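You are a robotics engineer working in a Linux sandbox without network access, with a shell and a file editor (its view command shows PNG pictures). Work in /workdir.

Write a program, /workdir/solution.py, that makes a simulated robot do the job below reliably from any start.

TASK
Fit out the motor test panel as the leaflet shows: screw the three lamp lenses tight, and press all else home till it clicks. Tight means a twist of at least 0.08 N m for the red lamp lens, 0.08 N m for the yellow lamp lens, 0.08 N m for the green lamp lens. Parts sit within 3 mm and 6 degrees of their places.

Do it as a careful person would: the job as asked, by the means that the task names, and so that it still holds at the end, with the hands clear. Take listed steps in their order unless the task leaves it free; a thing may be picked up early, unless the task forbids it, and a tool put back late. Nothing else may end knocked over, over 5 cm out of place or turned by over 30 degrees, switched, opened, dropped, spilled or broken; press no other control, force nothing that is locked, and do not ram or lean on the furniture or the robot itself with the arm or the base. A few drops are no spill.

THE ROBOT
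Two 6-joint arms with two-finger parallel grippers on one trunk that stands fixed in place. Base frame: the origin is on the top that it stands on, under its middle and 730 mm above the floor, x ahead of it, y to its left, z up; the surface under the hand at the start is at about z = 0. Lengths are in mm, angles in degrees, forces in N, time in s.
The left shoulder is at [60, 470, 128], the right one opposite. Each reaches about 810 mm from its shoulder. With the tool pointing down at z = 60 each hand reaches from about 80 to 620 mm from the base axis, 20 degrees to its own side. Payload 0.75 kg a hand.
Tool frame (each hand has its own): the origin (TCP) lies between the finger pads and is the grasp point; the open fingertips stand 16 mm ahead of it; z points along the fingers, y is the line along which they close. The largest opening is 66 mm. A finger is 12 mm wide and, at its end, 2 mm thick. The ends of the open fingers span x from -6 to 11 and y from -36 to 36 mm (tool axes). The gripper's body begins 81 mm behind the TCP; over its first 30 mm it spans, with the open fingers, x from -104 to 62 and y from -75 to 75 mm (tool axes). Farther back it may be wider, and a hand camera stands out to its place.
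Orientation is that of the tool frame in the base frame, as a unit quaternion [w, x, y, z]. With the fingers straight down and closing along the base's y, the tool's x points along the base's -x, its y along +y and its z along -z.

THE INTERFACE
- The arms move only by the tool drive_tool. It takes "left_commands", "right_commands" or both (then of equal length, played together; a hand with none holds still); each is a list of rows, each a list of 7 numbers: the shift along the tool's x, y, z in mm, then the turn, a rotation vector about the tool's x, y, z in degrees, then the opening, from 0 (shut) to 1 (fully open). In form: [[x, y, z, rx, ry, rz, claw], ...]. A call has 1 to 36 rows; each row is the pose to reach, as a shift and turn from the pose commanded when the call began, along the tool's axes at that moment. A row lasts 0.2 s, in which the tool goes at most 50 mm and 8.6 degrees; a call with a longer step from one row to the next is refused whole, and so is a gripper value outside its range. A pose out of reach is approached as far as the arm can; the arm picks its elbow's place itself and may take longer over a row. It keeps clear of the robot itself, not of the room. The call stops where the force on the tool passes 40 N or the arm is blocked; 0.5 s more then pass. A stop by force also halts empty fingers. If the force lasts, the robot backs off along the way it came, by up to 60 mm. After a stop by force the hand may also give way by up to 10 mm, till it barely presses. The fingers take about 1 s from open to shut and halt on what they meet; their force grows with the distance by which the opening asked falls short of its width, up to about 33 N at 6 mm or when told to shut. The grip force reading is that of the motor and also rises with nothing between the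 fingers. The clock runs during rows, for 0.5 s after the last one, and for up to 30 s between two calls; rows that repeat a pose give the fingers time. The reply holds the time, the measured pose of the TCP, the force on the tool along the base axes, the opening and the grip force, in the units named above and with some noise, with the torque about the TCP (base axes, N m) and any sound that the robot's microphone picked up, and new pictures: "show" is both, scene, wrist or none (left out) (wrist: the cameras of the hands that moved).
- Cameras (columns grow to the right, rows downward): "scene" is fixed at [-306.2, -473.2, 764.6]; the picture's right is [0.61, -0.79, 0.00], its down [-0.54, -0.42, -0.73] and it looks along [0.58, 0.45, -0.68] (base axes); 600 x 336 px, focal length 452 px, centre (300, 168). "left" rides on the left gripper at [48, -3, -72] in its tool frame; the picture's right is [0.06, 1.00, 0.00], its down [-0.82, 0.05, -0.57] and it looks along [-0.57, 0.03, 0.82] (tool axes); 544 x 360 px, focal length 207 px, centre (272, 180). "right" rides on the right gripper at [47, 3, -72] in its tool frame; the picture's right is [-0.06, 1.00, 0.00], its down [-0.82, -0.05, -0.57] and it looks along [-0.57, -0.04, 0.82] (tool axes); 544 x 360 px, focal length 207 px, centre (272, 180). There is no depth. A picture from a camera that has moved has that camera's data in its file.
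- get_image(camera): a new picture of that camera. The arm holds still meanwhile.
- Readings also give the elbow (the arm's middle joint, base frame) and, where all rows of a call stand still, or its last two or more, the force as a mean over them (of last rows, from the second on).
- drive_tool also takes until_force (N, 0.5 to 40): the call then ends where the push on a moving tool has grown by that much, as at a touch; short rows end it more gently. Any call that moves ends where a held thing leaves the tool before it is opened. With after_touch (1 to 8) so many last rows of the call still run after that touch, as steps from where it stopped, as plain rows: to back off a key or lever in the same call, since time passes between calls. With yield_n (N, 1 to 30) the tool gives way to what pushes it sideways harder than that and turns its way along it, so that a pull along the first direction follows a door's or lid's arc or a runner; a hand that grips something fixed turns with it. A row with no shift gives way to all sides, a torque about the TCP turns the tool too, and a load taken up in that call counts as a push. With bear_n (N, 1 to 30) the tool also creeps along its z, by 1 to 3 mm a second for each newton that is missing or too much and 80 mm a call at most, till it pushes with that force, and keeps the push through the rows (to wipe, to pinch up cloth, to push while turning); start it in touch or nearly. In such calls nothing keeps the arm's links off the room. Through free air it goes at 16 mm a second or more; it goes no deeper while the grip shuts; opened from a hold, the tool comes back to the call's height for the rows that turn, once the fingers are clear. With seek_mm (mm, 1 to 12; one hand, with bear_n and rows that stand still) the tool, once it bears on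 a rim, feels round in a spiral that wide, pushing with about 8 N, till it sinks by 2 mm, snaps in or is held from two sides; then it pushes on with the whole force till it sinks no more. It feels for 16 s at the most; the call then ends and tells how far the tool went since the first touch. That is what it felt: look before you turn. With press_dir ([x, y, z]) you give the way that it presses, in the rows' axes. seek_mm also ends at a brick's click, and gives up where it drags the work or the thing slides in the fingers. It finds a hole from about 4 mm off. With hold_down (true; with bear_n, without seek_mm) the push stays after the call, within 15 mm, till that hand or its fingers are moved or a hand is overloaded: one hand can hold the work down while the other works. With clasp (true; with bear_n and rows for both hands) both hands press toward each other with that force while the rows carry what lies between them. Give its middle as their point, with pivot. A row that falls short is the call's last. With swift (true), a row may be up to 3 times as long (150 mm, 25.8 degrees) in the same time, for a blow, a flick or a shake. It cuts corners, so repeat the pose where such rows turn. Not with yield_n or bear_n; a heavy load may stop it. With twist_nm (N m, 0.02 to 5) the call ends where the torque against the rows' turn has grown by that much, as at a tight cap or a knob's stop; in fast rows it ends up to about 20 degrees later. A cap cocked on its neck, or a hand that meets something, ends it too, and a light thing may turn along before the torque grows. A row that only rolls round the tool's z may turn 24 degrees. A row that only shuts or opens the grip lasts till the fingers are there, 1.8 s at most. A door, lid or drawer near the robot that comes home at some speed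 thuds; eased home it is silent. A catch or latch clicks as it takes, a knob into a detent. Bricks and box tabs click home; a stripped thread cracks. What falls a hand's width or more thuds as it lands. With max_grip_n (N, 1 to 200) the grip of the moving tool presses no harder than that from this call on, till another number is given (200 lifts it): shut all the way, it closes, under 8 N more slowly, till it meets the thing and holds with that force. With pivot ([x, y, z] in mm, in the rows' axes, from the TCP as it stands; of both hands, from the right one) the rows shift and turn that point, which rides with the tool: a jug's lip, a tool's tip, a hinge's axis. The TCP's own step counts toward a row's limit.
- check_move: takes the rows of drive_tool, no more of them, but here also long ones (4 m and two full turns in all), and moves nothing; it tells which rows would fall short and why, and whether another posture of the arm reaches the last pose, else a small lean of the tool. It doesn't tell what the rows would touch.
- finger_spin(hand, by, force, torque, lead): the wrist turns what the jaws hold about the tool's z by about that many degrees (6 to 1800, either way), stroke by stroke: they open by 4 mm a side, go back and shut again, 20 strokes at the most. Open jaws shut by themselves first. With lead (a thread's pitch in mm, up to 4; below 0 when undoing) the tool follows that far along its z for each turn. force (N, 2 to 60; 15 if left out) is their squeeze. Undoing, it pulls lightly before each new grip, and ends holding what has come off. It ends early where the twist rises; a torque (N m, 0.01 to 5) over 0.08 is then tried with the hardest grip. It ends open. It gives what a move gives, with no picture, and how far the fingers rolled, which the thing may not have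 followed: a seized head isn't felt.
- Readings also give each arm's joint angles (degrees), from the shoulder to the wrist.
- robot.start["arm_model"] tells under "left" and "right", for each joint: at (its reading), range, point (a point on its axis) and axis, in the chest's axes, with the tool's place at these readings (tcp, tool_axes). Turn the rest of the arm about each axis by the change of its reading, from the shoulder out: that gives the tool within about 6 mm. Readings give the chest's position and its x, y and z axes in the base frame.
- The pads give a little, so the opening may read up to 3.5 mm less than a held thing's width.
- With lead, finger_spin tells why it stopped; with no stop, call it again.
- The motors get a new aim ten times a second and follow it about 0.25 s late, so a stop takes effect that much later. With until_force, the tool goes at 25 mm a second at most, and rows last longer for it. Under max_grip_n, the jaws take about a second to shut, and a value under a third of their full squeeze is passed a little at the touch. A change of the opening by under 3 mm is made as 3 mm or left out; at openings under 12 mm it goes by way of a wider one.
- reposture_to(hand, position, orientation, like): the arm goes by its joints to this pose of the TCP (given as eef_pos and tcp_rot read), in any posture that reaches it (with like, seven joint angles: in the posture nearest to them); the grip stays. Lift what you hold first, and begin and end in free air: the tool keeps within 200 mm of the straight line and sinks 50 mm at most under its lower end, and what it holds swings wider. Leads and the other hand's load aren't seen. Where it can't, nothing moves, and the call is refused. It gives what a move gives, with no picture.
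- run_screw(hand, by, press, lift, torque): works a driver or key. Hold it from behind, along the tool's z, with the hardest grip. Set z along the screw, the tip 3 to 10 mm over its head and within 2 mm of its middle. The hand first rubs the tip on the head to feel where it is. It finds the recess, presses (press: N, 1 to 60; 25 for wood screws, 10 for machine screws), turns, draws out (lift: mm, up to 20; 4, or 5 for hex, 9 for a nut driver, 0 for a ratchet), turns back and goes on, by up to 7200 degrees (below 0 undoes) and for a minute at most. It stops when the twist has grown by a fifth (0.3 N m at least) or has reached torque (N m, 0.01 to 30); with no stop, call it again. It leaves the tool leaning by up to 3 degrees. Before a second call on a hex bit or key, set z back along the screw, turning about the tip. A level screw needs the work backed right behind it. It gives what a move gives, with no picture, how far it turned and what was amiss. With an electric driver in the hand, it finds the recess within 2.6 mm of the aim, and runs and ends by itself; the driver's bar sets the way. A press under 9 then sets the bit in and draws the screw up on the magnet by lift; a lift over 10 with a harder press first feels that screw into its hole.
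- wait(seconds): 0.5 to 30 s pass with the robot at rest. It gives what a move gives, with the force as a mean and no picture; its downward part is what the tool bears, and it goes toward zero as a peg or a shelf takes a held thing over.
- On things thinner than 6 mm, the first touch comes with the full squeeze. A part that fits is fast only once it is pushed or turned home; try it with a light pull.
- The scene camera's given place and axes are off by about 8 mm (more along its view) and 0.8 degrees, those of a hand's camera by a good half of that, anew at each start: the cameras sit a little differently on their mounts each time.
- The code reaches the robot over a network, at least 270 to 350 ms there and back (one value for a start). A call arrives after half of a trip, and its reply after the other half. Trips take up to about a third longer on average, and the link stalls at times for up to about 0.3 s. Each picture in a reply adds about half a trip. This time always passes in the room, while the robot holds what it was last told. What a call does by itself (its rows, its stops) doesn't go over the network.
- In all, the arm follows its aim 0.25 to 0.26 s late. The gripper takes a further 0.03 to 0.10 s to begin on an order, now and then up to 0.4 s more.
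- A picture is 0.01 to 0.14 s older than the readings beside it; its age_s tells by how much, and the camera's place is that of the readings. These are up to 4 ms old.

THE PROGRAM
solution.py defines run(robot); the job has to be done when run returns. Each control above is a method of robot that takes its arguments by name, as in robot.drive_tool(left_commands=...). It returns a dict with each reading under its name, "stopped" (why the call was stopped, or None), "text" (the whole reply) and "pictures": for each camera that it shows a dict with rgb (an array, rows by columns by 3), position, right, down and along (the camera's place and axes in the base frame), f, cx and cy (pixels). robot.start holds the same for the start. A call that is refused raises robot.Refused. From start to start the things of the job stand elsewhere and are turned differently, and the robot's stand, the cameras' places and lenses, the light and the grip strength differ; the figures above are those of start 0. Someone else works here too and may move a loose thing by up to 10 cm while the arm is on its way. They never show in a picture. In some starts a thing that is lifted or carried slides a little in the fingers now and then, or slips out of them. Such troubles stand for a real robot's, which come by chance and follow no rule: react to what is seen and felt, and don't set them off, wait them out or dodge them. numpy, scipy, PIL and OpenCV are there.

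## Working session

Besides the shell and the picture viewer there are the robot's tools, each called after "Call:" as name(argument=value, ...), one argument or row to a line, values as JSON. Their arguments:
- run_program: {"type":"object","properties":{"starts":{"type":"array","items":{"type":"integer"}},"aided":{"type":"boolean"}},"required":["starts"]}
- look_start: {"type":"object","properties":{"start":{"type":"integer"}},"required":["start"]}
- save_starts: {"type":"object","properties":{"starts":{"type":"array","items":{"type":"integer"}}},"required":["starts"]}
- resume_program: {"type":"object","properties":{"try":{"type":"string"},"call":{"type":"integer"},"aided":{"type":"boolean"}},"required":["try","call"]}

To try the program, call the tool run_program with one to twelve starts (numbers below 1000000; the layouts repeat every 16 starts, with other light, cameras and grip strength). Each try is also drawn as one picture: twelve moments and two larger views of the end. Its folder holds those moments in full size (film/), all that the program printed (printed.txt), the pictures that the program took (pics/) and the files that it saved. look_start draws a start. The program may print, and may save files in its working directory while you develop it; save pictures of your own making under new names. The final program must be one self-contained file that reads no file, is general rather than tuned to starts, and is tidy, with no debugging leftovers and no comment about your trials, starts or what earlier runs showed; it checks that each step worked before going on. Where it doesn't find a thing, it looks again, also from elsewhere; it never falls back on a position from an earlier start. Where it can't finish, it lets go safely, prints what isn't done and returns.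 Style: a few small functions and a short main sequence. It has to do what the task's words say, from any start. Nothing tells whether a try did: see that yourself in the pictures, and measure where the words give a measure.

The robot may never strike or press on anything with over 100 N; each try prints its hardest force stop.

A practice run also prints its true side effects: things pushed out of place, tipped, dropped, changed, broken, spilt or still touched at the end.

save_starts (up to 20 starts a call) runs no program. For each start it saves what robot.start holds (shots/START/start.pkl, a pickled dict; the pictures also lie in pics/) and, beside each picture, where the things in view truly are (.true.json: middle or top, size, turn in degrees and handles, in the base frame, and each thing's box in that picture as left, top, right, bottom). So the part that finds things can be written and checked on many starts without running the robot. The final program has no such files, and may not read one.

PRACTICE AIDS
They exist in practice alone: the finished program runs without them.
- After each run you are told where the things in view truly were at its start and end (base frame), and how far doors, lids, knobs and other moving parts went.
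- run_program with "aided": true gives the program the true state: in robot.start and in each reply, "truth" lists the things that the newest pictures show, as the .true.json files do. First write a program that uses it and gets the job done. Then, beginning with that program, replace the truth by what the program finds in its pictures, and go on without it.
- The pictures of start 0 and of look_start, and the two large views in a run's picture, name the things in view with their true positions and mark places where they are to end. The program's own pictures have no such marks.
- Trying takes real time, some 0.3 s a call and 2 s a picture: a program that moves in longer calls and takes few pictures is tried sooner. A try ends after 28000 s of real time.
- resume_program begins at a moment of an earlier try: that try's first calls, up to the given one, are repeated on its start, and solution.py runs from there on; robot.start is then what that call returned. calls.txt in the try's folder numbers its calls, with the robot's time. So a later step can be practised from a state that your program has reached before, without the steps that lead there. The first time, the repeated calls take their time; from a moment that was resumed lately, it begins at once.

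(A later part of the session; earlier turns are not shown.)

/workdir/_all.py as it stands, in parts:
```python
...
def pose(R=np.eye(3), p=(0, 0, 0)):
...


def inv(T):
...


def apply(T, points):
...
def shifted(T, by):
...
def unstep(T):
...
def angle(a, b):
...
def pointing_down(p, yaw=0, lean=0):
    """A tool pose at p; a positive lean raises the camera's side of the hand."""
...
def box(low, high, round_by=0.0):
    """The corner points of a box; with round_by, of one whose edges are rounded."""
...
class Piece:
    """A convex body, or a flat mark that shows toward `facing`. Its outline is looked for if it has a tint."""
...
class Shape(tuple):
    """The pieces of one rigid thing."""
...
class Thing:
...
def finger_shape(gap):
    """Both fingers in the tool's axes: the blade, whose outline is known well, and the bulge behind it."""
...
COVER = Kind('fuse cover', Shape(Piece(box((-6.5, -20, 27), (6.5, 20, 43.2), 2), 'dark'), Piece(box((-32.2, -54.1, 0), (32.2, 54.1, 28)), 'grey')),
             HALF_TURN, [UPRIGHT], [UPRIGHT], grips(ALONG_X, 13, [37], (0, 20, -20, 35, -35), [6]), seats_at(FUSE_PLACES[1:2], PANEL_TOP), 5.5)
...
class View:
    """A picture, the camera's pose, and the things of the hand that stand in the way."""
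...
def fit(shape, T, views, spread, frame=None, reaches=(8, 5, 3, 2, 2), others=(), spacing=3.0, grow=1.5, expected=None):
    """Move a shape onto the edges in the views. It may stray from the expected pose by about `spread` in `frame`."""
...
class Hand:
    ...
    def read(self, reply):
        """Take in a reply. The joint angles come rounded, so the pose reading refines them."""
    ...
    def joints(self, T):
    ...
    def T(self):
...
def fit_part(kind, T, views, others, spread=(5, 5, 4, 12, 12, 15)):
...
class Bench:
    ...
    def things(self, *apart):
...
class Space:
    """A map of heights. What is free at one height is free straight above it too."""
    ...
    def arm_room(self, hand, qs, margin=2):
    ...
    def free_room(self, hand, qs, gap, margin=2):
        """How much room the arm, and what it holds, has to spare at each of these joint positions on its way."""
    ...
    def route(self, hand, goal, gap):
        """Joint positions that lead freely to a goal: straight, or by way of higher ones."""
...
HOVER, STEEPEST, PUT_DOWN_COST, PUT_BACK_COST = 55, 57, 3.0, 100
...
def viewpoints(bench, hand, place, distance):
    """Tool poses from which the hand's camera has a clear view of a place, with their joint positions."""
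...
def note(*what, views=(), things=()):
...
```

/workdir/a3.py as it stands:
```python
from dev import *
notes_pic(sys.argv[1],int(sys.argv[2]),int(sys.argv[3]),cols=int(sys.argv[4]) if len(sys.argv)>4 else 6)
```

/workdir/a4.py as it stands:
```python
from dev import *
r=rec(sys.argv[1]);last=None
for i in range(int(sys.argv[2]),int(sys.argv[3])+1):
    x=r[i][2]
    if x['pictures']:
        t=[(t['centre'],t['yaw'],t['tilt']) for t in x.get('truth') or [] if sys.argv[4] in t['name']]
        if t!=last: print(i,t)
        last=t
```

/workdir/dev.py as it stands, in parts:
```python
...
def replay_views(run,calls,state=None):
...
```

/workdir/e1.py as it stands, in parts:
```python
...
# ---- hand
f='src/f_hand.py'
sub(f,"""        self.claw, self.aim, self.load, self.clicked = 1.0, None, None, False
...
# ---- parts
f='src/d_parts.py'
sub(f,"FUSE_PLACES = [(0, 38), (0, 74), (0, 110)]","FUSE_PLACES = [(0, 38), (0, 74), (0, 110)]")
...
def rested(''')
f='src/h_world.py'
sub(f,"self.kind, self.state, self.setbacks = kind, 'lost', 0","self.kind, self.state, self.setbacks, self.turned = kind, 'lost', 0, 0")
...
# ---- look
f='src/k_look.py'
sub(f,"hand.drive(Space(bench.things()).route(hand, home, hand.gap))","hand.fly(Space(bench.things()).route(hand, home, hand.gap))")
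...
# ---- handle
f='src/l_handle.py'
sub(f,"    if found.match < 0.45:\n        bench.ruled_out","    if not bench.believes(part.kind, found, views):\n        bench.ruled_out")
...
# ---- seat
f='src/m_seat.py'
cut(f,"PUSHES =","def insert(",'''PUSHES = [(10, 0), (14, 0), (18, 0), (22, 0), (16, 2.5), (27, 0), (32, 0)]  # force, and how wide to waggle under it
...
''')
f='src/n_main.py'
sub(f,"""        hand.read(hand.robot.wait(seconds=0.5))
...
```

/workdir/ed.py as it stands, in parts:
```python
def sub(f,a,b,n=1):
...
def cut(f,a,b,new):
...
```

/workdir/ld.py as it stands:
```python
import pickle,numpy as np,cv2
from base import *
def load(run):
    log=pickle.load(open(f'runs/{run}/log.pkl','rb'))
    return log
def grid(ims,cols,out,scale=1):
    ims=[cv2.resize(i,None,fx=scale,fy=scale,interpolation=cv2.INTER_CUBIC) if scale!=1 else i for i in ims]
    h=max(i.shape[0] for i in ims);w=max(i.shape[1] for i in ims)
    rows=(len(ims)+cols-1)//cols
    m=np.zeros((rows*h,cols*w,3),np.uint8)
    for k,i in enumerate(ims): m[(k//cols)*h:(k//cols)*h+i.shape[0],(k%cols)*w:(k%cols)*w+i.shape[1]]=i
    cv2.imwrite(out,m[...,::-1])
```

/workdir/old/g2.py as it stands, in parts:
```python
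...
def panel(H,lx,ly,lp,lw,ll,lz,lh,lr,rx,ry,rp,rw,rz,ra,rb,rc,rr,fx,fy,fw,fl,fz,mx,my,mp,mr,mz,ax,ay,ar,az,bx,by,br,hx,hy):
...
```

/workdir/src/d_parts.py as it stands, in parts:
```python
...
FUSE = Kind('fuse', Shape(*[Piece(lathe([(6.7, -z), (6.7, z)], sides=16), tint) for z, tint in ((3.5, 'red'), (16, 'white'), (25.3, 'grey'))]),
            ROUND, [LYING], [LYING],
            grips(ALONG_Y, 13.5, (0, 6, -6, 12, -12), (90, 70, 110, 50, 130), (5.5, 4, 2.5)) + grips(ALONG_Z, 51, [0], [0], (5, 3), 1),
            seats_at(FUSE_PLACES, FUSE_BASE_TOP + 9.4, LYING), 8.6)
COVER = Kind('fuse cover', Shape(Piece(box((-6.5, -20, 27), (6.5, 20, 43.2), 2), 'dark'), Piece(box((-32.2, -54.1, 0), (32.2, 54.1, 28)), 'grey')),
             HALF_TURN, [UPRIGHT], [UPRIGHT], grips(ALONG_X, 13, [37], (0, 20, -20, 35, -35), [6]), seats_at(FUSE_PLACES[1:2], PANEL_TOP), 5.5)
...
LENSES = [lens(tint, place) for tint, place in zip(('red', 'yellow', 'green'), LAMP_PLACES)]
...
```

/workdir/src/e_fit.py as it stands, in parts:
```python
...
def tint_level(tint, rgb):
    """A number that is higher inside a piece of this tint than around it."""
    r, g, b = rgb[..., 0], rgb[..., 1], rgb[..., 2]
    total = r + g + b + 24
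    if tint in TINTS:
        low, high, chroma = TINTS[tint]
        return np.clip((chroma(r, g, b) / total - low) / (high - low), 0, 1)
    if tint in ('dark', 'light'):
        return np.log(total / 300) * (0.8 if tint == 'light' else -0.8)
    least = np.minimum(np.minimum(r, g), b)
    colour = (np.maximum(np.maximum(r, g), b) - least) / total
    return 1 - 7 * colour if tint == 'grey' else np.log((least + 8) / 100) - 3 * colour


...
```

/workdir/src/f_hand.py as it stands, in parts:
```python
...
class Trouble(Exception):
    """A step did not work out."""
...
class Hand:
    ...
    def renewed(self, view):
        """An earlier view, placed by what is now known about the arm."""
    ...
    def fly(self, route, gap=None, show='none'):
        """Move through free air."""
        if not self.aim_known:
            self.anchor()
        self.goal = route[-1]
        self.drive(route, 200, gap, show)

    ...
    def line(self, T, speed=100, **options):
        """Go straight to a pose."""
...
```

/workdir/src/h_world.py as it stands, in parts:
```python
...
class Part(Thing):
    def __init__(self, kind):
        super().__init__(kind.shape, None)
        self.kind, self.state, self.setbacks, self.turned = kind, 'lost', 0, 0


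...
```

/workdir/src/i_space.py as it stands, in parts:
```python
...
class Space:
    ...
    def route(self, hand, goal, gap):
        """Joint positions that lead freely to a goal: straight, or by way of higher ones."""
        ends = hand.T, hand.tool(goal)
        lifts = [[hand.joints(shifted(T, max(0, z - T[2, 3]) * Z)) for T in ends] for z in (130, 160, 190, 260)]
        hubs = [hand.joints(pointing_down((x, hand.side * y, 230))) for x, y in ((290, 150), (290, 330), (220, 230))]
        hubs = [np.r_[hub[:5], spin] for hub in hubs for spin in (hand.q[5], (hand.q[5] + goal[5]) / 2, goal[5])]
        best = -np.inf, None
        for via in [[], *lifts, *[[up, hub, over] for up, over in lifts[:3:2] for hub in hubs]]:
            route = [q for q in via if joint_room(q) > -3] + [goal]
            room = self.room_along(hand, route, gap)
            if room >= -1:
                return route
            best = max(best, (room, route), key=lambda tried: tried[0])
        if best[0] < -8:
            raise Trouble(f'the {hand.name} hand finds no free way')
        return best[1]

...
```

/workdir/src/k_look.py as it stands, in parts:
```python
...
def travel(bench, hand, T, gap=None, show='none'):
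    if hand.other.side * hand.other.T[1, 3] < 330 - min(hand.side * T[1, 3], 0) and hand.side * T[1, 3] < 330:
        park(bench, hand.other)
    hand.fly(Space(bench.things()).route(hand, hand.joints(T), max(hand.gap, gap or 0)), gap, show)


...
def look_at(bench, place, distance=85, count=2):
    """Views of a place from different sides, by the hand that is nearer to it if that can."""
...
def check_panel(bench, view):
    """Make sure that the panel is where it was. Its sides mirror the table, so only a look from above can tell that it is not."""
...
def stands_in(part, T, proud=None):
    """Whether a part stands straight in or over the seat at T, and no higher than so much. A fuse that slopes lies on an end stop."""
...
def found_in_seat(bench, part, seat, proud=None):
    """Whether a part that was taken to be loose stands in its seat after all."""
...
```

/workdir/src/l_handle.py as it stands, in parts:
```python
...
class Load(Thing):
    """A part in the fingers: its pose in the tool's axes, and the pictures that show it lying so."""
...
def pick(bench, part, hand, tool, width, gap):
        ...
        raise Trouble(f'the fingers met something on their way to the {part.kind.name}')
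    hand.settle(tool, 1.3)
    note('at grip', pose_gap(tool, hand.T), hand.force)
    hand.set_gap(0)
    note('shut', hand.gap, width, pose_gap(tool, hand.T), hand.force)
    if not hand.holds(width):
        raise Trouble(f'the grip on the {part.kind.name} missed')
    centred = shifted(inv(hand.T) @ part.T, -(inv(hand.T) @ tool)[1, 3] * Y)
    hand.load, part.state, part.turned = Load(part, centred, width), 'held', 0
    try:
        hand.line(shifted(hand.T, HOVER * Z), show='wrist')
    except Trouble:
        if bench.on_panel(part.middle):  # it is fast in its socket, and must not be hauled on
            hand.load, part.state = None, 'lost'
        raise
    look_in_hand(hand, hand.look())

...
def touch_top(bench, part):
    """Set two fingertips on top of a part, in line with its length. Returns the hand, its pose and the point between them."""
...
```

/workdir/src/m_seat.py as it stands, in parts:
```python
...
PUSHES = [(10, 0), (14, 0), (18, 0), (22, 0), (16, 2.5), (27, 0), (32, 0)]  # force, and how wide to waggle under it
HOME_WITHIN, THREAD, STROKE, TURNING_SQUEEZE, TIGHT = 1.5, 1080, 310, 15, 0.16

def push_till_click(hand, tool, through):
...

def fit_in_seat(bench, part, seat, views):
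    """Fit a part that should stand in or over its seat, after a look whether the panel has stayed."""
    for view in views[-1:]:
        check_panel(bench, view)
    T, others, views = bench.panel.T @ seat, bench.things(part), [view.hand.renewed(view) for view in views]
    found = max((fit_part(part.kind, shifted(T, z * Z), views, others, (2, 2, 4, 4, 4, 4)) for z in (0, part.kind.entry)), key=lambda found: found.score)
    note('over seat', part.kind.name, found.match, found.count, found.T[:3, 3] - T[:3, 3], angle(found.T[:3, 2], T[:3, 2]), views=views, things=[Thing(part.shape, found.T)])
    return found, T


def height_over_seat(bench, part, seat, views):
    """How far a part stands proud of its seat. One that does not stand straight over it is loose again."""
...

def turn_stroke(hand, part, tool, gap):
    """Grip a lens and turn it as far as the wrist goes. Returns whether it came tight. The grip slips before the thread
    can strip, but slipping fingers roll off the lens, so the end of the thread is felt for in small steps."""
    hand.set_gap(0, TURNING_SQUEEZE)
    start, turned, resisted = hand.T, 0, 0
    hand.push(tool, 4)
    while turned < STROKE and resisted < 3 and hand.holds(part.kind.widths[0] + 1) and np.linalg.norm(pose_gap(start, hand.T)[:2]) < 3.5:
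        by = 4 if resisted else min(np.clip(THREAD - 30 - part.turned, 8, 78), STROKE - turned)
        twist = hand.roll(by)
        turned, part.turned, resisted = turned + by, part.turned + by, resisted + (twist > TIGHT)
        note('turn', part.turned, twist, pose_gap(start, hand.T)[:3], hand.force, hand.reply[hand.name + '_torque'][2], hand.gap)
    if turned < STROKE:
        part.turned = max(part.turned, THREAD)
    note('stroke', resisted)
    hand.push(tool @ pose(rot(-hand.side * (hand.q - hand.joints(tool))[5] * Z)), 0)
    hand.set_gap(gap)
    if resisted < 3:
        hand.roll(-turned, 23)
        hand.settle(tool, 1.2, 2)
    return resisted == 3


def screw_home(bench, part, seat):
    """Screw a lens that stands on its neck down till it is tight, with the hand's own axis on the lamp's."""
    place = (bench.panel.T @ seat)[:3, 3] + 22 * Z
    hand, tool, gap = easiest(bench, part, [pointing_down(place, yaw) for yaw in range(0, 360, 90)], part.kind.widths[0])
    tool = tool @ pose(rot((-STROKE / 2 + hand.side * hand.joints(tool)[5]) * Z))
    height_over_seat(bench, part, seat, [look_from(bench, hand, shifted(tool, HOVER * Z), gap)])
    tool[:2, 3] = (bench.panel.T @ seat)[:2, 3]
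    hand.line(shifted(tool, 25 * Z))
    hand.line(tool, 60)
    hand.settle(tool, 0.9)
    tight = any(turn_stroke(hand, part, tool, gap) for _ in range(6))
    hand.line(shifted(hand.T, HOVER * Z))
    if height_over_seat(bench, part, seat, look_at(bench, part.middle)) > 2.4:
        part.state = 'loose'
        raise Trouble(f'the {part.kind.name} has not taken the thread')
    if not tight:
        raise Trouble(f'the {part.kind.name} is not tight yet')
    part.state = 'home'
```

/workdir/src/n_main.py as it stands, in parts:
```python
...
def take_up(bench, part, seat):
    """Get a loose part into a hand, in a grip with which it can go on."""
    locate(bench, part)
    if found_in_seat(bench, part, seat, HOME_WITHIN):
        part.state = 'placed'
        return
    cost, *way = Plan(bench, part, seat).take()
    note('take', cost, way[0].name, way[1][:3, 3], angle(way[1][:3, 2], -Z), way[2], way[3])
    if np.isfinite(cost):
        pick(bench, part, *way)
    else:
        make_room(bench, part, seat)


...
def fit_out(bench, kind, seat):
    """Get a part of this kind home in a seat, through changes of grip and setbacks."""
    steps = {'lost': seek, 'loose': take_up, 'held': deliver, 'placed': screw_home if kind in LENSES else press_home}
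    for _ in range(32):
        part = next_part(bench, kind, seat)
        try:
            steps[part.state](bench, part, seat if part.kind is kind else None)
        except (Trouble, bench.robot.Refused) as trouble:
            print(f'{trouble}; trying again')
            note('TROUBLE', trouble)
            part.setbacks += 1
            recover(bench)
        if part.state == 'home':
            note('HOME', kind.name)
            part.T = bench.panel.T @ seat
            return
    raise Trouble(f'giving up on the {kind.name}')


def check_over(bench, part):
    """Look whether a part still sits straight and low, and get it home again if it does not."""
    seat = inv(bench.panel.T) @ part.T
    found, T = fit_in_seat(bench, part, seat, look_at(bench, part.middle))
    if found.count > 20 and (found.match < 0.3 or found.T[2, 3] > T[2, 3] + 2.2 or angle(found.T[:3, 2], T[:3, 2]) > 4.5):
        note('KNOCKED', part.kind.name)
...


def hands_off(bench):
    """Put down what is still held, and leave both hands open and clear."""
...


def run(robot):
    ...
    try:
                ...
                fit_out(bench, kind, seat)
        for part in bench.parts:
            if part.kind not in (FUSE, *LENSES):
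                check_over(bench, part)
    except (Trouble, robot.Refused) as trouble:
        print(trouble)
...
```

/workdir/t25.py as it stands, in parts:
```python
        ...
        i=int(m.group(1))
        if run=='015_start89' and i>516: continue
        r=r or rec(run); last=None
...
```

```bash
cd /workdir; cat > t26.py <<'EOF'
import dev
from dev import *
cases=pickle.load(open('cache/covercases.pkl','rb'))
def views_of(c): return [View(p,T,[Thing(finger_shape(round(g)),x) for x in ih],b) for p,T,b,ih,g in c[5]]
cases=[c for c in cases if np.linalg.norm(np.array(c[3]['centre'])-apply(c[4],COVER.shape.middle))<10 and not (c[0]=='013_start64' and c[1]>320)]
old=dev.tint_level
def variant(a,b,k):
    def f(tint,rgb):
        if tint!='smoky': return old(tint,rgb)
        r,g,bl=rgb[...,0],rgb[...,1],rgb[...,2]; total=r+g+bl+24
        return a*(bl-(np.maximum(r,g) if k==0 else g if k==1 else (r+g)/2))/total-b*np.log(total/300)
    return f
def shape(t): return Shape(Piece(box((-6.5, -20, 27), (6.5, 20, 43.2), 2), 'dark'), Piece(box((-32.2, -54.1, 0), (32.2, 54.1, 28)), t))
V=[('grey',None)]+[('smoky',x) for x in [(7,0,0),(7,.3,0),(7,.6,0),(10,.3,0),(10,.6,0),(10,.4,1),(10,.4,2)]]
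print(V)
for c in cases:
    vs=views_of(c); line='%s %d %-5s'%(c[0][4:],c[1],c[2][:4])
    for t,x in V:
        dev.tint_level=variant(*x) if x else old
        sh=shape(t); f=fit(sh,c[4],vs,(5,5,4,12,12,15),pose(p=apply(c[4],sh.middle)),(5,4,3,2,2),(),2.5)
        line+=' | %.2f %4.1f %4.1f %4.1f'%(f.match,np.linalg.norm((f.T-c[4])[:2,3]),(f.T-c[4])[2,3],angle(f.T[:3,2],c[4][:3,2]))
    print(line)
EOF
python3 t26.py
```

```text
[('grey', None), ('smoky', (7, 0, 0)), ('smoky', (7, 0.3, 0)), ('smoky', (7, 0.6, 0)), ('smoky', (10, 0.3, 0)), ('smoky', (10, 0.6, 0)), ('smoky', (10, 0.4, 1)), ('smoky', (10, 0.4, 2))]
start64 311 loca  | 0.59  0.9 -0.6  2.0 | 0.77  0.9 -1.1  1.4 | 0.68  0.9 -1.0  1.5 | 0.61  0.9 -0.8  1.8 | 0.80  0.8 -1.1  1.4 | 0.74  0.8 -1.0  1.5 | 0.79  0.8 -1.0  1.4 | 0.59  0.9 -0.6  2.0
start65 201 loca  | 0.59  1.4  0.0  1.2 | 0.64  1.3 -0.5  1.0 | 0.52  1.5 -0.1  1.3 | 0.44  1.0  0.2  0.8 | 0.72  1.3 -1.0  0.9 | 0.62  1.3 -0.5  1.0 | 0.66  1.2 -0.7  0.9 | 0.40  1.1  0.2  0.9
start66 207 loca  | 0.70  0.6  0.7  1.3 | 0.74  0.5  0.5  1.3 | 0.69  0.5  0.6  1.3 | 0.65  0.5  0.7  1.3 | 0.75  0.4  0.3  1.1 | 0.73  0.4  0.4  1.1 | 0.74  0.4  0.4  1.1 | 0.64  0.6  0.8  1.5
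start67 167 loca  | 0.84  0.8  0.2  1.2 | 0.84  0.8  0.2  1.1 | 0.82  0.8  0.2  1.2 | 0.82  0.8  0.2  1.2 | 0.86  0.7  0.1  1.1 | 0.86  0.7  0.1  1.1 | 0.86  0.7  0.1  1.1 | 0.79  0.8  0.3  1.3
start69 267 loca  | 0.81  0.6  0.1  1.6 | 0.86  0.7  0.0  1.7 | 0.75  0.6  0.1  1.6 | 0.66  0.5  0.3  1.4 | 0.86  0.7  0.0  1.7 | 0.77  0.6  0.1  1.6 | 0.84  0.7  0.1  1.7 | 0.65  0.5  0.4  1.3
start70 187 loca  | 0.62  1.0 -1.2  1.0 | 0.67  1.0 -1.5  1.4 | 0.62  1.0 -1.2  1.0 | 0.58  0.9 -1.0  0.6 | 0.72  1.1 -1.5  1.4 | 0.69  1.1 -1.2  1.0 | 0.69  1.1 -1.5  1.5 | 0.53  0.7 -0.9  0.9
start71 199 loca  | 0.78  0.9  1.3  0.4 | 0.82  0.9  1.3  0.3 | 0.78  0.9  1.3  0.4 | 0.76  0.9  1.3  0.4 | 0.84  0.9  1.3  0.3 | 0.81  0.9  1.3  0.3 | 0.82  0.9  1.3  0.3 | 0.76  0.8  1.3  0.4
start78 251 loca  | 0.69  0.7  0.3  1.0 | 0.75  0.6  0.1  0.9 | 0.62  0.7  0.3  1.1 | 0.56  0.7  0.5  1.4 | 0.77  0.7  0.1  0.8 | 0.67  0.7  0.2  1.0 | 0.72  0.7  0.2  0.9 | 0.56  0.8  0.6  1.5
start79 181 loca  | 0.84  0.9 -0.9  1.8 | 0.85  0.9 -0.9  1.8 | 0.66  0.8 -0.9  1.7 | 0.56  1.0 -0.7  1.9 | 0.84  0.8 -0.9  1.7 | 0.73  0.8 -0.9  1.6 | 0.80  0.8 -0.9  1.7 | 0.56  0.9 -0.8  1.8
start80 223 loca  | 0.63  0.3 -1.0  0.2 | 0.78  0.4 -1.2  0.7 | 0.69  0.4 -1.2  0.5 | 0.62  0.3 -1.2  0.2 | 0.79  0.5 -1.2  0.7 | 0.75  0.5 -1.2  0.7 | 0.78  0.5 -1.2  0.7 | 0.59  0.2 -1.1  0.2
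start80 628 over  | 0.29  2.3 -0.2  3.8 | 0.55  0.4 -0.4  0.8 | 0.53  0.3 -0.3  0.7 | 0.60  0.3 -0.1  0.6 | 0.73  0.3 -0.4  0.7 | 0.73  0.3 -0.3  0.6 | 0.70  0.3 -0.4  0.7 | 0.76  0.3 -0.1  0.6
start80 630 over  | 0.28  2.3 -0.4  3.9 | 0.56  0.4 -0.7  0.7 | 0.52  0.4 -0.6  0.7 | 0.56  0.4 -0.5  0.7 | 0.72  0.3 -0.7  0.6 | 0.70  0.3 -0.6  0.6 | 0.68  0.3 -0.6  0.6 | 0.74  0.4 -0.5  0.5
start80 646 over  | 0.33  1.7  1.0  2.3 | 0.44  1.3  0.7  1.8 | 0.48  0.5 -0.3  0.7 | 0.60  0.6 -0.4  0.7 | 0.62  0.5 -0.5  0.6 | 0.67  0.5 -0.5  0.6 | 0.62  0.5 -0.4  0.6 | 0.69  0.5 -0.5  0.6
start84 278 loca  | 0.75  0.6 -0.0  0.6 | 0.78  0.6 -0.1  0.7 | 0.69  0.6 -0.0  0.7 | 0.56  0.6  0.1  0.6 | 0.81  0.6 -0.1  0.7 | 0.72  0.7  0.0  0.7 | 0.78  0.6 -0.1  0.7 | 0.57  0.6 -0.0  0.6
start84 633 over  | 0.32  0.7 -0.3  0.7 | 0.46  0.6 -0.8  0.9 | 0.43  0.7 -0.5  0.7 | 0.48  0.6 -0.7  1.1 | 0.59  0.7 -0.7  0.5 | 0.59  0.5 -0.9  0.8 | 0.58  0.6 -0.7  0.6 | 0.62  0.5 -1.0  0.9
start88 192 loca  | 0.79  0.2 -0.3  1.2 | 0.90  0.3 -0.3  1.3 | 0.75  0.3 -0.3  1.2 | 0.57  0.1 -0.2  0.9 | 0.90  0.3 -0.3  1.3 | 0.77  0.2 -0.3  1.2 | 0.87  0.3 -0.3  1.3 | 0.61  0.2 -0.3  1.1
start88 538 over  | 0.33  1.0  0.2  1.1 | 0.56  0.8 -0.8  1.8 | 0.47  0.8 -0.9  1.2 | 0.48  1.5 -0.7  1.8 | 0.63  0.6 -1.0  1.1 | 0.61  0.9 -0.9  1.1 | 0.55  0.8 -1.0  1.2 | 0.61  1.0 -0.8  1.2
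start89 180 loca  | 0.64  0.6 -0.7  1.1 | 0.69  0.8 -0.9  1.2 | 0.60  0.8 -0.9  1.3 | 0.51  0.9 -0.8  1.6 | 0.69  0.8 -0.9  1.2 | 0.63  0.9 -0.9  1.4 | 0.65  0.9 -0.9  1.3 | 0.52  0.9 -0.8  1.5
start89 509 over  | 0.27  1.0 -0.4  1.8 | 0.57  0.6 -0.6  1.6 | 0.44  0.9 -0.4  0.6 | 0.49  1.5  0.5  0.8 | 0.62  0.6 -0.7  1.2 | 0.58  1.0 -0.4  0.3 | 0.53  0.5 -0.7  0.9 | 0.63  1.1 -0.1  0.7
start89 511 over  | 0.27  2.0 -0.4  3.8 | 0.58  0.1 -0.6  1.5 | 0.44  0.8 -0.3  0.9 | 0.49  0.9 -0.1  0.8 | 0.63  0.7 -0.4  0.9 | 0.59  0.9 -0.2  0.7 | 0.53  0.7 -0.4  0.8 | 0.65  0.9 -0.2  0.8
start89 515 loca  | 0.22  2.8  0.2  4.1 | 0.54  0.4 -1.4  0.8 | 0.49  0.6 -0.7  0.1 | 0.58  0.7 -0.4  0.2 | 0.67  0.5 -1.0  0.5 | 0.66  0.6 -0.7  0.2 | 0.63  0.6 -0.7  0.2 | 0.69  0.7 -0.7  0.3
start90 242 loca  | 0.84  0.9 -1.5  1.2 | 0.85  0.9 -1.5  1.2 | 0.84  0.9 -1.4  1.3 | 0.85  0.8 -1.3  1.2 | 0.88  0.9 -1.4  1.3 | 0.87  0.9 -1.4  1.3 | 0.88  0.9 -1.4  1.2 | 0.82  0.8 -1.4  1.3
start90 575 over  | 0.30  1.2  0.4  1.6 | 0.42  1.0  0.3  1.6 | 0.42  1.2  0.4  1.9 | 0.49  1.1  0.3  1.6 | 0.51  1.2  0.3  1.8 | 0.54  1.1  0.2  1.5 | 0.52  0.8  0.0  1.1 | 0.58  1.0  0.0  1.4
start91 170 loca  | 0.72  0.6 -0.6  0.5 | 0.79  0.6 -0.7  0.4 | 0.68  0.6 -0.7  0.4 | 0.57  0.6 -0.6  0.5 | 0.83  0.6 -0.8  0.4 | 0.74  0.6 -0.8  0.5 | 0.77  0.6 -0.8  0.5 | 0.55  0.6 -0.6  0.4
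start91 508 over  | 0.34  1.6  0.8  2.2 | 0.54  0.9  0.2  1.3 | 0.58  0.5  0.1  0.8 | 0.65  0.3  0.3  0.3 | 0.75  0.4  0.0  0.7 | 0.76  0.3  0.1  0.5 | 0.72  0.4  0.0  0.6 | 0.81  0.4  0.0  0.6
start92 237 loca  | 0.54  0.5  0.6  1.0 | 0.76  0.5  0.6  1.0 | 0.63  1.1  0.4  0.9 | 0.53  0.9  0.2  0.4 | 0.82  0.5  0.6  0.9 | 0.70  1.0  0.2  0.6 | 0.80  1.1  0.4  1.0 | 0.48  0.5  0.4  0.4
start92 586 over  | 0.27  2.2 -0.6  3.2 | 0.50  1.2 -0.4  1.5 | 0.43  0.3 -0.7  0.2 | 0.45  0.1 -0.6  0.5 | 0.60  0.7 -1.0  1.1 | 0.58  0.6 -0.9  1.0 | 0.55  0.7 -1.0  1.2 | 0.60  0.7 -1.0  1.4
start93 204 loca  | 0.87  0.7 -0.7  0.6 | 0.83  0.7 -0.7  0.7 | 0.78  0.7 -0.7  0.8 | 0.71  0.9 -0.5  0.9 | 0.82  0.7 -0.7  0.8 | 0.79  0.8 -0.7  0.8 | 0.82  0.8 -0.7  0.9 | 0.67  1.1 -0.2  1.4
start93 514 over  | 0.31  2.3 -0.2  3.5 | 0.61  0.7 -0.7  1.3 | 0.52  0.7 -0.5  1.3 | 0.55  0.8 -0.4  1.3 | 0.75  0.7 -0.7  1.3 | 0.69  0.7 -0.5  1.2 | 0.63  0.7 -0.7  1.3 | 0.70  0.8 -0.4  1.4
start94 189 loca  | 0.72  1.3  0.1  1.5 | 0.78  1.3  0.0  1.6 | 0.68  1.4  0.1  1.6 | 0.60  1.5  0.4  1.9 | 0.79  1.3  0.0  1.5 | 0.72  1.4  0.2  1.6 | 0.72  1.3  0.1  1.5 | 0.63  1.5  0.4  2.0
start94 553 over  | 0.30  3.0 -0.1  4.9 | 0.47  2.2  0.7  3.4 | 0.52  1.9  0.6  2.9 | 0.64  1.5  1.9  1.6 | 0.63  1.9  0.5  2.9 | 0.70  1.5  1.8  1.5 | 0.61  1.7  0.9  2.7 | 0.67  1.4  1.7  1.8
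start94 555 over  | 0.27  3.0  0.1  4.3 | 0.45  2.5  0.4  3.3 | 0.42  3.5  0.8  5.9 | 0.51  3.4  1.5  6.3 | 0.52  2.6  0.1  4.6 | 0.55  3.5  1.4  6.5 | 0.47  2.8  0.0  4.1 | 0.56  2.4  0.1  4.2
start94 569 over  | 0.33  1.4  1.5  1.9 | 0.47  1.5  1.1  2.0 | 0.49  0.7 -0.1  0.7 | 0.60  0.6 -0.0  0.7 | 0.63  0.8 -0.2  0.7 | 0.69  0.7 -0.2  0.8 | 0.59  0.8 -0.2  0.9 | 0.72  0.8 -0.3  0.8
start95 240 loca  | 0.65  0.8 -0.2  1.6 | 0.76  0.8 -0.4  1.6 | 0.60  0.8 -0.3  1.6 | 0.49  0.6  0.4  1.3 | 0.77  0.8 -0.3  1.6 | 0.66  0.9 -0.3  1.6 | 0.71  0.8 -0.3  1.6 | 0.47  0.6  0.7  1.2
start95 560 over  | 0.34  1.8 -0.0  3.4 | 0.46  0.7 -0.2  1.5 | 0.47  0.5 -0.4  0.8 | 0.51  0.5 -0.4  0.8 | 0.60  0.3 -0.5  0.5 | 0.61  0.4 -0.5  0.5 | 0.56  0.4 -0.4  0.6 | 0.66  0.4 -0.5  0.4
```

```bash
cd /workdir; grep -v " find \| tinted " runs/015_start89/notes.txt | awk '$1>=590 && $1<=612' | cut -c1-160; python3 a2.py 015_start89 553 558 | cut -c1-250; cat > t27.py <<'EOF'
from dev import *
B,vs,r=replay_views('015_start89',[556])
for h in B.hands: h.read(r[556][2])
h=B.hands[1]; print(h.q,h.T[:3,3],B.hands[0].T[:3,3])
for p in B.parts:
    if p.kind is COVER: p.state='lost'
    elif p.state!='home': print(p.kind.name,p.state)
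sp=Space(B.things())
print('room now',sp.free_room(h,h.q[None],66),sp.free_room(h,h.q[None],66,0))
for place in ([340,-204,20.],[150,-320,20.],[150,-160,20.]):
    tools,qs=viewpoints(B,h,np.array(place),160); bad=0
    for q in qs:
        try: sp.route(h,q,66)
        except Trouble: bad+=1
    print(place,len(qs),bad)
EOF
python3 t27.py
```

```text
590 1440s TROUBLE the right hand finds no free way
592 1443s TROUBLE the right hand finds no free way
594 1446s TROUBLE the right hand finds no free way
596 1448s TROUBLE the right hand finds no free way
598 1451s TROUBLE the right hand finds no free way
600 1454s GIVE UP giving up on the fuse cover
607 1468s panel 0.70 250 [-0.09 -0.21 -0.06]
607 1468s over seat link plug 0.96 115 [0.07 -0.12 0.56] 0.25
609 1473s panel 0.91 220 [-0.41 0.13 -0.08]
609 1473s over seat link plug 0.88 98 [-0.37 -0.04 0.08] 0.79
611 1478s panel 0.78 255 [-0.43 -0.03 -0.5 ]
611 1478s over seat link plug 0.94 93 [-0.43 -0.05 0.38] 1.62
553 drive_tool right 1377.6s 8 [107.46 162.82   1.77  -0.99  18.66  -0.64   1.  ] {} | [ 409.8 -224.5  166.8] [ 27.6   9.5  91.4  17.   73.6 111.5] F [-3.3 -1.8 -4.1] T [ 0.07 -0.2  -0.01] g 65.9 0.1  
554 drive_tool right 1381.3s 13 [119.34  55.11  25.45   0.78 -33.07 -59.82   1.  ] {} | [461.1 -98.2 174.1] [ 49.1  41.6  38.5 -17.5  98.2  74.6] F [11.8 13.6  7.5] T [-0.2   0.17 -0.08] g 65.9 0.0  
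555 drive_tool right 1388.3s 10 [ -86.75 -245.88   33.48    4.39   18.15   29.15    1.  ] {} | [ 423.7 -358.4  178.9] [16.9  6.  91.9  0.4 84.2 74.9] F [ 2.5  1.9 -0.5] T [-0.01 -0.13 -0.05] g 65.9 0.0  
556 drive_tool right 1390.7s 7 [-51.31 108.08   3.33  -1.02  17.96  -0.79   1.  ] {} | [ 543.  -345.1  169.2] [  7.8  36.8  48.3  17.3 103.6  68.3] F [-7.2 -0.6 -4.7] T [ 0.01 -0.29 -0.09] g 65.9 0.0  
557 wait right 1395.7s 0  {'seconds': 0.5} | [ 543.1 -345.5  169.7] [  7.8  36.8  48.2  17.3 103.6  68.3] F [-3.4 -0.8 -1.4] T [ 0.03 -0.15 -0.02] g 65.9 0.1  
558 wait right 1397.0s 0  {'seconds': 0.5} | [ 543.1 -345.5  169.9] [  7.8  36.8  48.2  17.3 103.6  68.3] F [-2.4  0.1 -2.3] T [ 0.03 -0.12 -0.02] g 65.9 0.1  
[  7.84  36.83  48.3   17.32 103.57  68.31] [ 548.14 -344.05  169.09] [268.8  440.25 262.04]
room now [141.44] [151.94]
[340, -204, 20.0] 148 137
[150, -320, 20.0] 107 89
[150, -160, 20.0] 130 127
```

```bash
cd /workdir; cat >> t27.py <<'EOF'
print('leaflet',unstep(B.leaflet.T))
for x,y in ((290,150),(290,330),(220,230),(270,440)):
    q=h.joints(pointing_down((x,-y,230))); q[5]=h.q[5]
    qs=np.linspace(h.q,q,12)
    print(x,y,sp.free_room(h,qs,66).round(),sp.arm_room(h,qs).round())
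EOF
python3 t27.py | tail -5
```

```text
leaflet [562.77 -64.19   0.    -0.     0.    -4.88]
290 150 [141. -54. -47.   7.  64.  68. 115. 174. 102. 103. 131. 139.] [272. 283. 293. 235. 212. 271. 331. 346. 260. 266. 213. 218.]
290 330 [141. -30.  21.  62. 116. 159. 182. 175. 180. 183. 184. 181.] [272. 291. 311. 326. 254. 208. 217. 185. 190. 193. 194. 191.]
220 230 [141. -41. -10.  63. 136. 172. 169. 137. 157. 172. 172. 173.] [272. 290. 309. 289. 251. 262. 214. 181. 187. 191. 193. 192.]
270 440 [141. 160. 177. 191. 196. 202. 176. 181. 184. 183. 179. 172.] [272. 295. 318. 249. 206. 217. 186. 191. 194. 193. 189. 182.]
```

```bash
cd /workdir; python3 - <<'EOF'
from ed import *
sub('src/e_fit.py','''    least = np.minimum(np.minimum(r, g), b)
''','''    if tint == 'smoky':
        return 10 * (b - np.maximum(r, g)) / total - 0.3 * np.log(total / 300)
    least = np.minimum(np.minimum(r, g), b)
''')
sub('src/d_parts.py',"Piece(box((-32.2, -54.1, 0), (32.2, 54.1, 28)), 'grey'))","Piece(box((-32.2, -54.1, 0), (32.2, 54.1, 28)), 'smoky'))")
sub('src/i_space.py',"for x, y in ((290, 150), (290, 330), (220, 230))]","for x, y in ((290, 150), (290, 330), (220, 230), (270, 440))]")
sub('src/k_look.py','''    hand.fly(Space(bench.things()).route(hand, hand.joints(T), max(hand.gap, gap or 0)), gap, show)
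''','''    hand.goal = hand.joints(T)
    hand.fly(Space(bench.things()).route(hand, hand.goal, max(hand.gap, gap or 0)), gap, show)
''')
sub('src/f_hand.py','''        self.goal = route[-1]
''','')
cut('src/m_seat.py','def fit_in_seat','def turn_stroke','''def over_seat(bench, part, seat, views):
    """How far a part stands proud of its seat, and how far askew. One that does not stand in it at all is loose again."""
    for view in views[-1:]:
        check_panel(bench, view)
    T, others, views = bench.panel.T @ seat, bench.things(part), [view.hand.renewed(view) for view in views]
    found = max((fit_part(part.kind, shifted(T, z * Z), views, others, (2, 2, 4, 4, 4, 4)) for z in (0, part.kind.entry)), key=lambda found: found.score)
    note('over seat', part.kind.name, found.match, found.count, found.T[:3, 3] - T[:3, 3], angle(found.T[:3, 2], T[:3, 2]), views=views, things=[Thing(part.shape, found.T)])
    part.T = found.T
    if found.match < 0.3 or not stands_in(part, T):
        part.state = 'loose'
        raise Trouble(f'the {part.kind.name} is not in its socket')
    part.T = shifted(T, (found.T[2, 3] - T[2, 3]) * Z)
    return found.T[2, 3] - T[2, 3], angle(found.T[:3, 2], T[:3, 2])


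def press_home(bench, part, seat):
    """Press a part that stands in its socket with both fingertips, till it clicks. One that was home before needs no
    second click, and is pressed only if it no longer sits low and straight."""
    height, tilt = over_seat(bench, part, seat, look_at(bench, part.middle))
    if not part.was_home or height > HOME_WITHIN + 0.7 or tilt > STRAIGHT_WITHIN:
        note('PRESS', part.kind.name, part.was_home)
        hand, tool, top = touch_top(bench, part)
        hand.clicked = False
        push_till_click(hand, tool, top)
        hand.line(shifted(hand.T, HOVER * Z))
        if not hand.clicked and min(height, over_seat(bench, part, seat, look_at(bench, part.middle))[0]) > HOME_WITHIN + 1.5 * part.was_home:
            part.state = 'loose'
            raise Trouble(f'the {part.kind.name} does not click home')
    part.state = 'home'


''')
sub('src/m_seat.py',"HOME_WITHIN, THREAD, STROKE, TURNING_SQUEEZE, TIGHT = 1.5, 1080, 310, 15, 0.16","HOME_WITHIN, STRAIGHT_WITHIN = 1.5, 3.5\nTHREAD, STROKE, TURNING_SQUEEZE, TIGHT = 1080, 310, 15, 0.16")
sub('src/m_seat.py',"    height_over_seat(bench, part, seat, [look_from","    over_seat(bench, part, seat, [look_from")
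sub('src/m_seat.py',"if height_over_seat(bench, part, seat, look_at(bench, part.middle)) > 2.4:","if over_seat(bench, part, seat, look_at(bench, part.middle))[0] > 2.4:")
cut('src/n_main.py','def check_over','def hands_off','')
sub('src/n_main.py','''            part.T = bench.panel.T @ seat
            return
''','''            part.T, part.was_home = bench.panel.T @ seat, True
            return
''')
sub('src/n_main.py','''        for part in bench.parts:
            if part.kind not in (FUSE, *LENSES):
                check_over(bench, part)
''','''        check_over(bench)
''')
sub('src/n_main.py','''def hands_off''','''def check_over(bench):
    """Look again at the parts that stand in the open, past which the hands have been working since."""
    for part in bench.parts:
        if part.kind not in (FUSE, *LENSES):
            part.state = 'placed'
            fit_out(bench, part.kind, inv(bench.panel.T) @ part.T)


def hands_off''')
sub('src/n_main.py',"found_in_seat(bench, part, seat, HOME_WITHIN)","found_in_seat(bench, part, seat, HOME_WITHIN + 1.5 * part.was_home)")
sub('src/h_world.py',"self.kind, self.state, self.setbacks, self.turned = kind, 'lost', 0, 0","self.kind, self.state, self.setbacks, self.turned, self.was_home = kind, 'lost', 0, 0, False")
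sub('src/l_handle.py',"hand.load, part.state, part.turned = Load(part, centred, width), 'held', 0","hand.load, part.state, part.turned, part.was_home = Load(part, centred, width), 'held', 0, False")
EOF
grep -n "goal" src/*.py | cut -c1-170
for s in 90 95 84 80; do echo "== $s"; grep -v " find \| tinted " runs/015_start$s/notes.txt | grep -B14 "not in its socket\|does not go in" | cut -c1-170; done
```

```text
src/f_hand.py:34:        self.goal = self.q
src/i_space.py:90:    def route(self, hand, goal, gap):
src/i_space.py:91:        """Joint positions that lead freely to a goal: straight, or by way of higher ones."""
src/i_space.py:92:        ends = hand.T, hand.tool(goal)
src/i_space.py:95:        hubs = [np.r_[hub[:5], spin] for hub in hubs for spin in (hand.q[5], (hand.q[5] + goal[5]) / 2, goal[5])]
src/i_space.py:98:            route = [q for q in via if joint_room(q) > -3] + [goal]
src/k_look.py:12:    hand.goal = hand.joints(T)
src/k_look.py:13:    hand.fly(Space(bench.things()).route(hand, hand.goal, max(hand.gap, gap or 0)), gap, show)
src/n_main.py:36:    goal = inv(bench.panel.T) @ tool @ hand.load.T
src/n_main.py:41:    now = bench.panel.T @ goal @ inv(hand.load.T)
src/n_main.py:53:        hand.shunned.append(hand.goal)
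src/y_rec.py:97:        h.__dict__.update({'shunned': [], 'goal': d['q'], 'aim_known': True, **d}, robot=robot, reply={}, clicked=False, load=None)
== 90
193 536s push 16 [-2.18 -0.09 2.11 -0.17 0.24 -0.33] [0.5 -0.3 19.1]
194 538s push 27 [-2.37 -0.15 1.38 -0.22 0.13 -0.26] [9.6 -8.2 28.8]
195 540s push 32 [-2.26 0.01 0.45 -0.27 0.05 -0.19] [9.6 -8. 31. ]
200 551s panel 0.89 247 [-0.13 0. 0.11]
200 551s over seat fuse 0.58 252 [-2.13 -0.08 4.29] 3.91
204 563s push 10 [0.27 -0.93 1.62 -0.22 -0.17 -0.09] [3.2 -3.1 12.4]
205 564s push 14 [0.12 -0.77 1.49 -0.19 -0.16 -0.1 ] [6.1 -5.2 14.4]
206 566s push 18 [-0.1 -0.66 1.31 -0.12 -0.16 0.04] [11.4 -7.5 19.6]
207 568s push 22 [-0.11 -0.57 1.22 -0.11 -0.15 0.04] [9.1 -8.3 26.5]
208 573s push 16 [-0.01 -0.56 1.4 -0.27 -0.26 0.22] [0.2 -0.4 15.6]
209 575s push 27 [-0.35 -0.49 1.1 -0.11 -0.33 0.28] [9.2 -6.9 30.2]
210 576s > drive_tool stopped in row 3 (left hand): the force on the tool passed its limit at 40 N (the readings are from after the stop); the commanded pose is now the m
215 587s panel 0.88 458 [0.05 -0.12 0.11]
215 587s over seat fuse 0.62 269 [-2.03 -0.05 4. ] 6.03
215 587s TROUBLE the fuse is not in its socket
== 95
142 408s deliver 0.15 True [340.15 77.59 59.74] 17.70 29.50
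143 411s in hand 0.49 0.29 82 0.34 94 [0.07 -0.07 0.04 -0.34 -0.06 -0.22] [0.3 0.27 -0.19 -0.05 -1.44 -1.05]
143 411s panel 0.83 339 [-0.25 0.2 0.41]
145 415s above [0.01 -0.5 12.8 -0.02 0.06 -0.06] [2.5 -2.6 -0.8]
147 419s feel 0 [0.61 -0.24 6.02 -0.03 -0. -0.09] [1.9 -2. 7.7]
148 421s push 10 [0.47 -0. 3.64 -0.08 -0.07 0.01] [-2.7 4.2 9. ]
149 422s push 14 [0.49 -0.06 3.34 -0.06 -0.09 0.08] [0.9 0. 17.2]
150 424s push 18 [0.58 0.05 3.1 -0.08 -0.12 0.14] [-3.8 5. 22.3]
151 426s push 22 [0.59 0.06 3.16 -0.35 -0.41 0.24] [4.5 -5.2 28.6]
152 431s push 16 [0.55 0.19 2.67 -0.11 -0.27 0.37] [5.7 -4.1 22.5]
153 433s push 27 [0.82 0.45 1.06 -0.36 -0.4 0.24] [-3.8 7.5 28.5]
154 434s push 32 [1.29 0.59 -3.64 -0.61 -0.64 -0.08] [4.5 -3. 36.2]
159 446s panel 0.92 225 [-0.28 0.23 -0.89]
159 446s over seat fuse 0.55 263 [0.62 -0.06 5.07] 6.48
159 446s TROUBLE the fuse is not in its socket
--
170 469s panel 0.96 284 [0.14 -0.16 0.01]
171 472s above [-0.31 -0.49 11.95 -0.03 0.1 0.15] [1.5 -2.8 -1.3]
173 476s feel 0 [0.16 -0.49 7.54 -0.02 -0.1 0.06] [1.4 -2.7 8.8]
174 481s feel 1.50 [0.1 -0.54 7.1 0.06 -0.07 0.02] [2.7 -4.3 7.9]
175 486s feel 3 [-0.13 -0.45 5.97 0.17 0.08 -0.12] [6.2 -9.7 10.6]
176 487s push 10 [-0.17 -0.25 4.76 0.01 -0.04 -0.03] [6.4 -8.9 15.3]
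177 489s push 14 [-0.23 -0.17 4.75 -0.15 -0.05 0.12] [6.6 -7.9 19.7]
178 491s push 18 [-0.26 -0.04 4.65 -0.24 -0.13 0.11] [4. -5.5 19.4]
179 492s push 22 [-0.22 -0.09 4.45 -0.22 -0.22 0.21] [6.1 -9.9 25.4]
180 497s push 16 [-0.27 -0.11 4.21 -0.13 0.04 0.24] [-0.3 -0.1 16.8]
181 499s push 27 [-0.38 0.08 1.7 -0.28 -0.08 0.34] [7. -10.5 26.8]
182 501s push 32 [-0.91 0.24 -1.4 -0.44 -0.15 0.27] [7.4 -11.1 30.7]
187 512s panel 0.88 286 [-0.71 -0.13 -0.39]
187 512s over seat fuse 0.57 261 [0.54 -0.2 4.44] 7.63
187 512s TROUBLE the fuse is not in its socket
== 84
118 344s locate blue timer 0.79 323 [221.12 -326.61 26.61] 90.18 [0.25 0.71 0.19]
118 344s take 1.10 right [226.87 -321.01 26.94] 45.18 34 50.00
119 351s last look 0.89 133 [-0.4 -0.86 -0.33]
122 356s at grip [-0.83 0.21 0.38 -0.1 -0.07 0.01] [-0.1 -1.2 -1.1]
123 358s shut 33.00 34 [-0.83 0.29 0.45 -0.09 -0.07 0.01] [0.6 -0.7 -0.3]
124 360s in hand 0.00 0.00 144 0.27 251 [0.15 -0.19 0.04 -0.36 -0.42 -0.06] [9.13 -1.76 -7.04 -64.95 1.28 -63.77]
124 360s deliver 0.59 True [397.81 -46.55 70.61] 44.71 50.00
125 365s in hand 0.04 0.07 148 0.27 134 [-1.22 -0.08 -0.6 -0.21 -0.48 -0.1 ] [-5.64 1.26 5.72 68.64 7.78 58.72]
125 365s panel 0.85 343 [0.33 -0. 0.47]
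131 376s above [0.85 2.67 29.93 2.24 -0.54 -1. ] [8.9 8.4 10.8]
133 382s feel 0 [-1.32 -1.43 29.71 0.9 -0.32 -0.68] [1.3 4.6 7.5]
134 387s feel 1.50 [-2.33 -3.29 29.63 0.42 -0.25 0.1 ] [6.8 4.4 10.7]
135 392s feel 3 [-2.96 -4.75 29.7 0.38 0.19 -0.01] [0.2 -0.7 10.8]
136 397s feel 4.50 [-2.21 -3.37 29.36 0.47 0.19 -0.09] [6.1 3.9 12.7]
136 397s TROUBLE the blue timer does not go in
== 80
223 589s locate fuse cover 0.65 461 [353.27 451.8 30.77] 1.10 [-0.19 -0.21 -0.7 ]
223 589s take 0.06 left [354.24 448.53 56.86] 1.10 13 29.00
224 595s last look 0.62 210 [0.55 0.04 -0.89]
226 599s at grip [0.31 0.71 0.64 -0.05 0.16 0.24] [-1.8 -1.1 -2.1]
227 601s shut 13.10 13 [0.43 0.89 0.86 -0.06 0.17 0.28] [-0.5 -0.1 0. ]
228 603s in hand 0.55 0.55 141 0.59 136 [0.34 -0.42 0.12 -0.07 -0.57 -0.39] [1.04 -0.26 -0.18 0.17 -1. -0.35]
228 603s deliver 0.01 True [282.23 123.5 81.54] 0.26 29.00
229 607s in hand 0.40 0.39 119 0.45 126 [0.53 0.27 0.34 0.35 2.12 0.09] [1.06 0.08 -1.45 -1.36 0.48 0.17]
229 607s panel 0.92 184 [0.13 -0.27 -0.22]
235 618s above [-0.51 0.32 9.23 -0.04 -0.08 0.1 ] [3.5 -3.8 -0.1]
237 621s feel 0 [-0.43 0.48 4.22 -0.11 -0.15 -0.01] [1.4 -3.3 7.4]
238 626s feel 1.50 [-0.62 0.42 4.03 -0.09 -0.12 -0.02] [4.8 -7.1 13.4]
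239 631s feel 3 [-0.25 0.31 4.05 0.02 -0.06 -0.19] [1.5 -5. 8.8]
240 636s feel 4.50 [0.1 -0.26 4.03 -0.17 0.13 -0.17] [5.4 -9. 12.5]
240 636s TROUBLE the fuse cover does not go in
```

```bash
cd /workdir; python3 a3.py 015_start84 118 160 6; python3 a4.py 015_start84 117 160 "blue timer"; grep -v " find \| tinted " runs/015_start84/notes.txt | awk '$1>=136 && $1<=190' | cut -c1-170
```

```text
117 [([222.0, -329.0, 26.0], 38.0, 90)]
124 [([219.0, -330.0, 54.0], 45.0, 157)]
125 [([401.0, -41.0, 100.0], 90.0, 149)]
140 [([132.0, -253.0, 62.0], 89.0, 116)]
152 [([134.0, -247.0, 17.0], 90.0, 90)]
136 397s feel 4.50 [-2.21 -3.37 29.36 0.47 0.19 -0.09] [6.1 3.9 12.7]
136 397s TROUBLE the blue timer does not go in
139 402s deliver 3.51 False [131.78 -220.24 17.82] 45.29 50.00
140 409s in hand 0.01 0.02 139 0.22 139 [-0.02 -0.03 -0.04 -0.31 -0.43 0.38] [-4.21 0.04 -4.82 0.18 -1.41 -0. ]
149 425s put down [-0.33 -0.52 -1.72 -0.02 -0.31 0.01] [1.5 -0.1 4.3]
153 434s locate blue timer 0.23 239 [131.87 -226.29 17.58] 90.45 [0.2 2.23 2.4 ]
153 434s TROUBLE the blue timer is not where it was
157 445s locate blue timer 0.64 305 [131.79 -245.79 17.41] 89.99 [-0.15 -0.28 -0.09]
157 445s take 4.97 right [131.88 -248.72 25.41] 0.58 34 50.00
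158 450s last look 0.74 139 [0.24 0.15 0.1 ]
161 456s at grip [-0.06 -0.17 -2.64 -0.17 -0.06 -0.35] [2.7 4.1 -0.9]
162 458s shut 33.20 34 [-0.28 -0.29 -2.71 -0.2 -0.11 -0.31] [3.6 4.3 -0.6]
163 460s in hand 0.72 0.72 153 0.73 154 [-0.12 0.08 0. -0.14 0.17 -0.16] [-0.2 0.06 0.18 0.02 -0.01 -0.2 ]
163 460s deliver 4.86 False [280.06 -185.6 31.14] 0.64 50.00
164 467s in hand 0.73 0.73 153 0.72 151 [-0.05 -0.04 0.08 -0.1 0.03 0.03] [-0.21 -0.12 0.39 0.11 -0.26 0.06]
173 483s put down [0.55 -1.2 0.81 0.24 -0.25 -0.18] [0.4 -0.8 1.3]
177 491s locate blue timer 0.84 292 [283.71 -188.6 26.39] 90.04 [0.09 -0.29 -0.33]
177 491s take 1.80 left [265.25 -177.83 29.5 ] 50.04 34 50.00
180 504s last look 0.85 118 [-0.59 0.46 -0.24]
182 508s at grip [0.63 -0.83 -0.46 -0.14 -0.13 -0. ] [0. -5.8 -1.4]
183 510s shut 33.00 34 [0.72 -0.68 -0.47 -0.07 -0.15 -0.05] [2.2 -15.6 0. ]
184 512s in hand 0.82 0.82 117 0.80 134 [0.01 0.15 -0.02 0.25 0.28 -0.11] [0.61 -0. -0.87 -0.02 -1.33 -0. ]
184 512s deliver 0.44 True [397.7 -42.76 83.23] 40.32 50.00
185 518s in hand 0.82 0.81 117 0.80 119 [-0.02 -0.08 -0.05 -0.07 -0.09 0.11] [0.26 -0.2 -0.53 -0.06 -0.98 0.38]
185 518s panel 0.76 233 [0.03 -0.36 0.28]
186 521s above [0.49 0.15 13.7 0.43 0.03 0.17] [-3.4 3.7 -2.4]
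188 525s feel 0 [-0.29 -0.36 6.43 -0.06 0.09 -0.09] [6.3 -8.5 5.9]
189 527s push 10 [-0.01 -0.11 5.87 0.01 0.04 -0.06] [6. -8.4 7.7]
190 528s push 14 [-0.37 1.19 4.14 0.26 0.03 -0.4 ] [13. -15.1 13.8]
```

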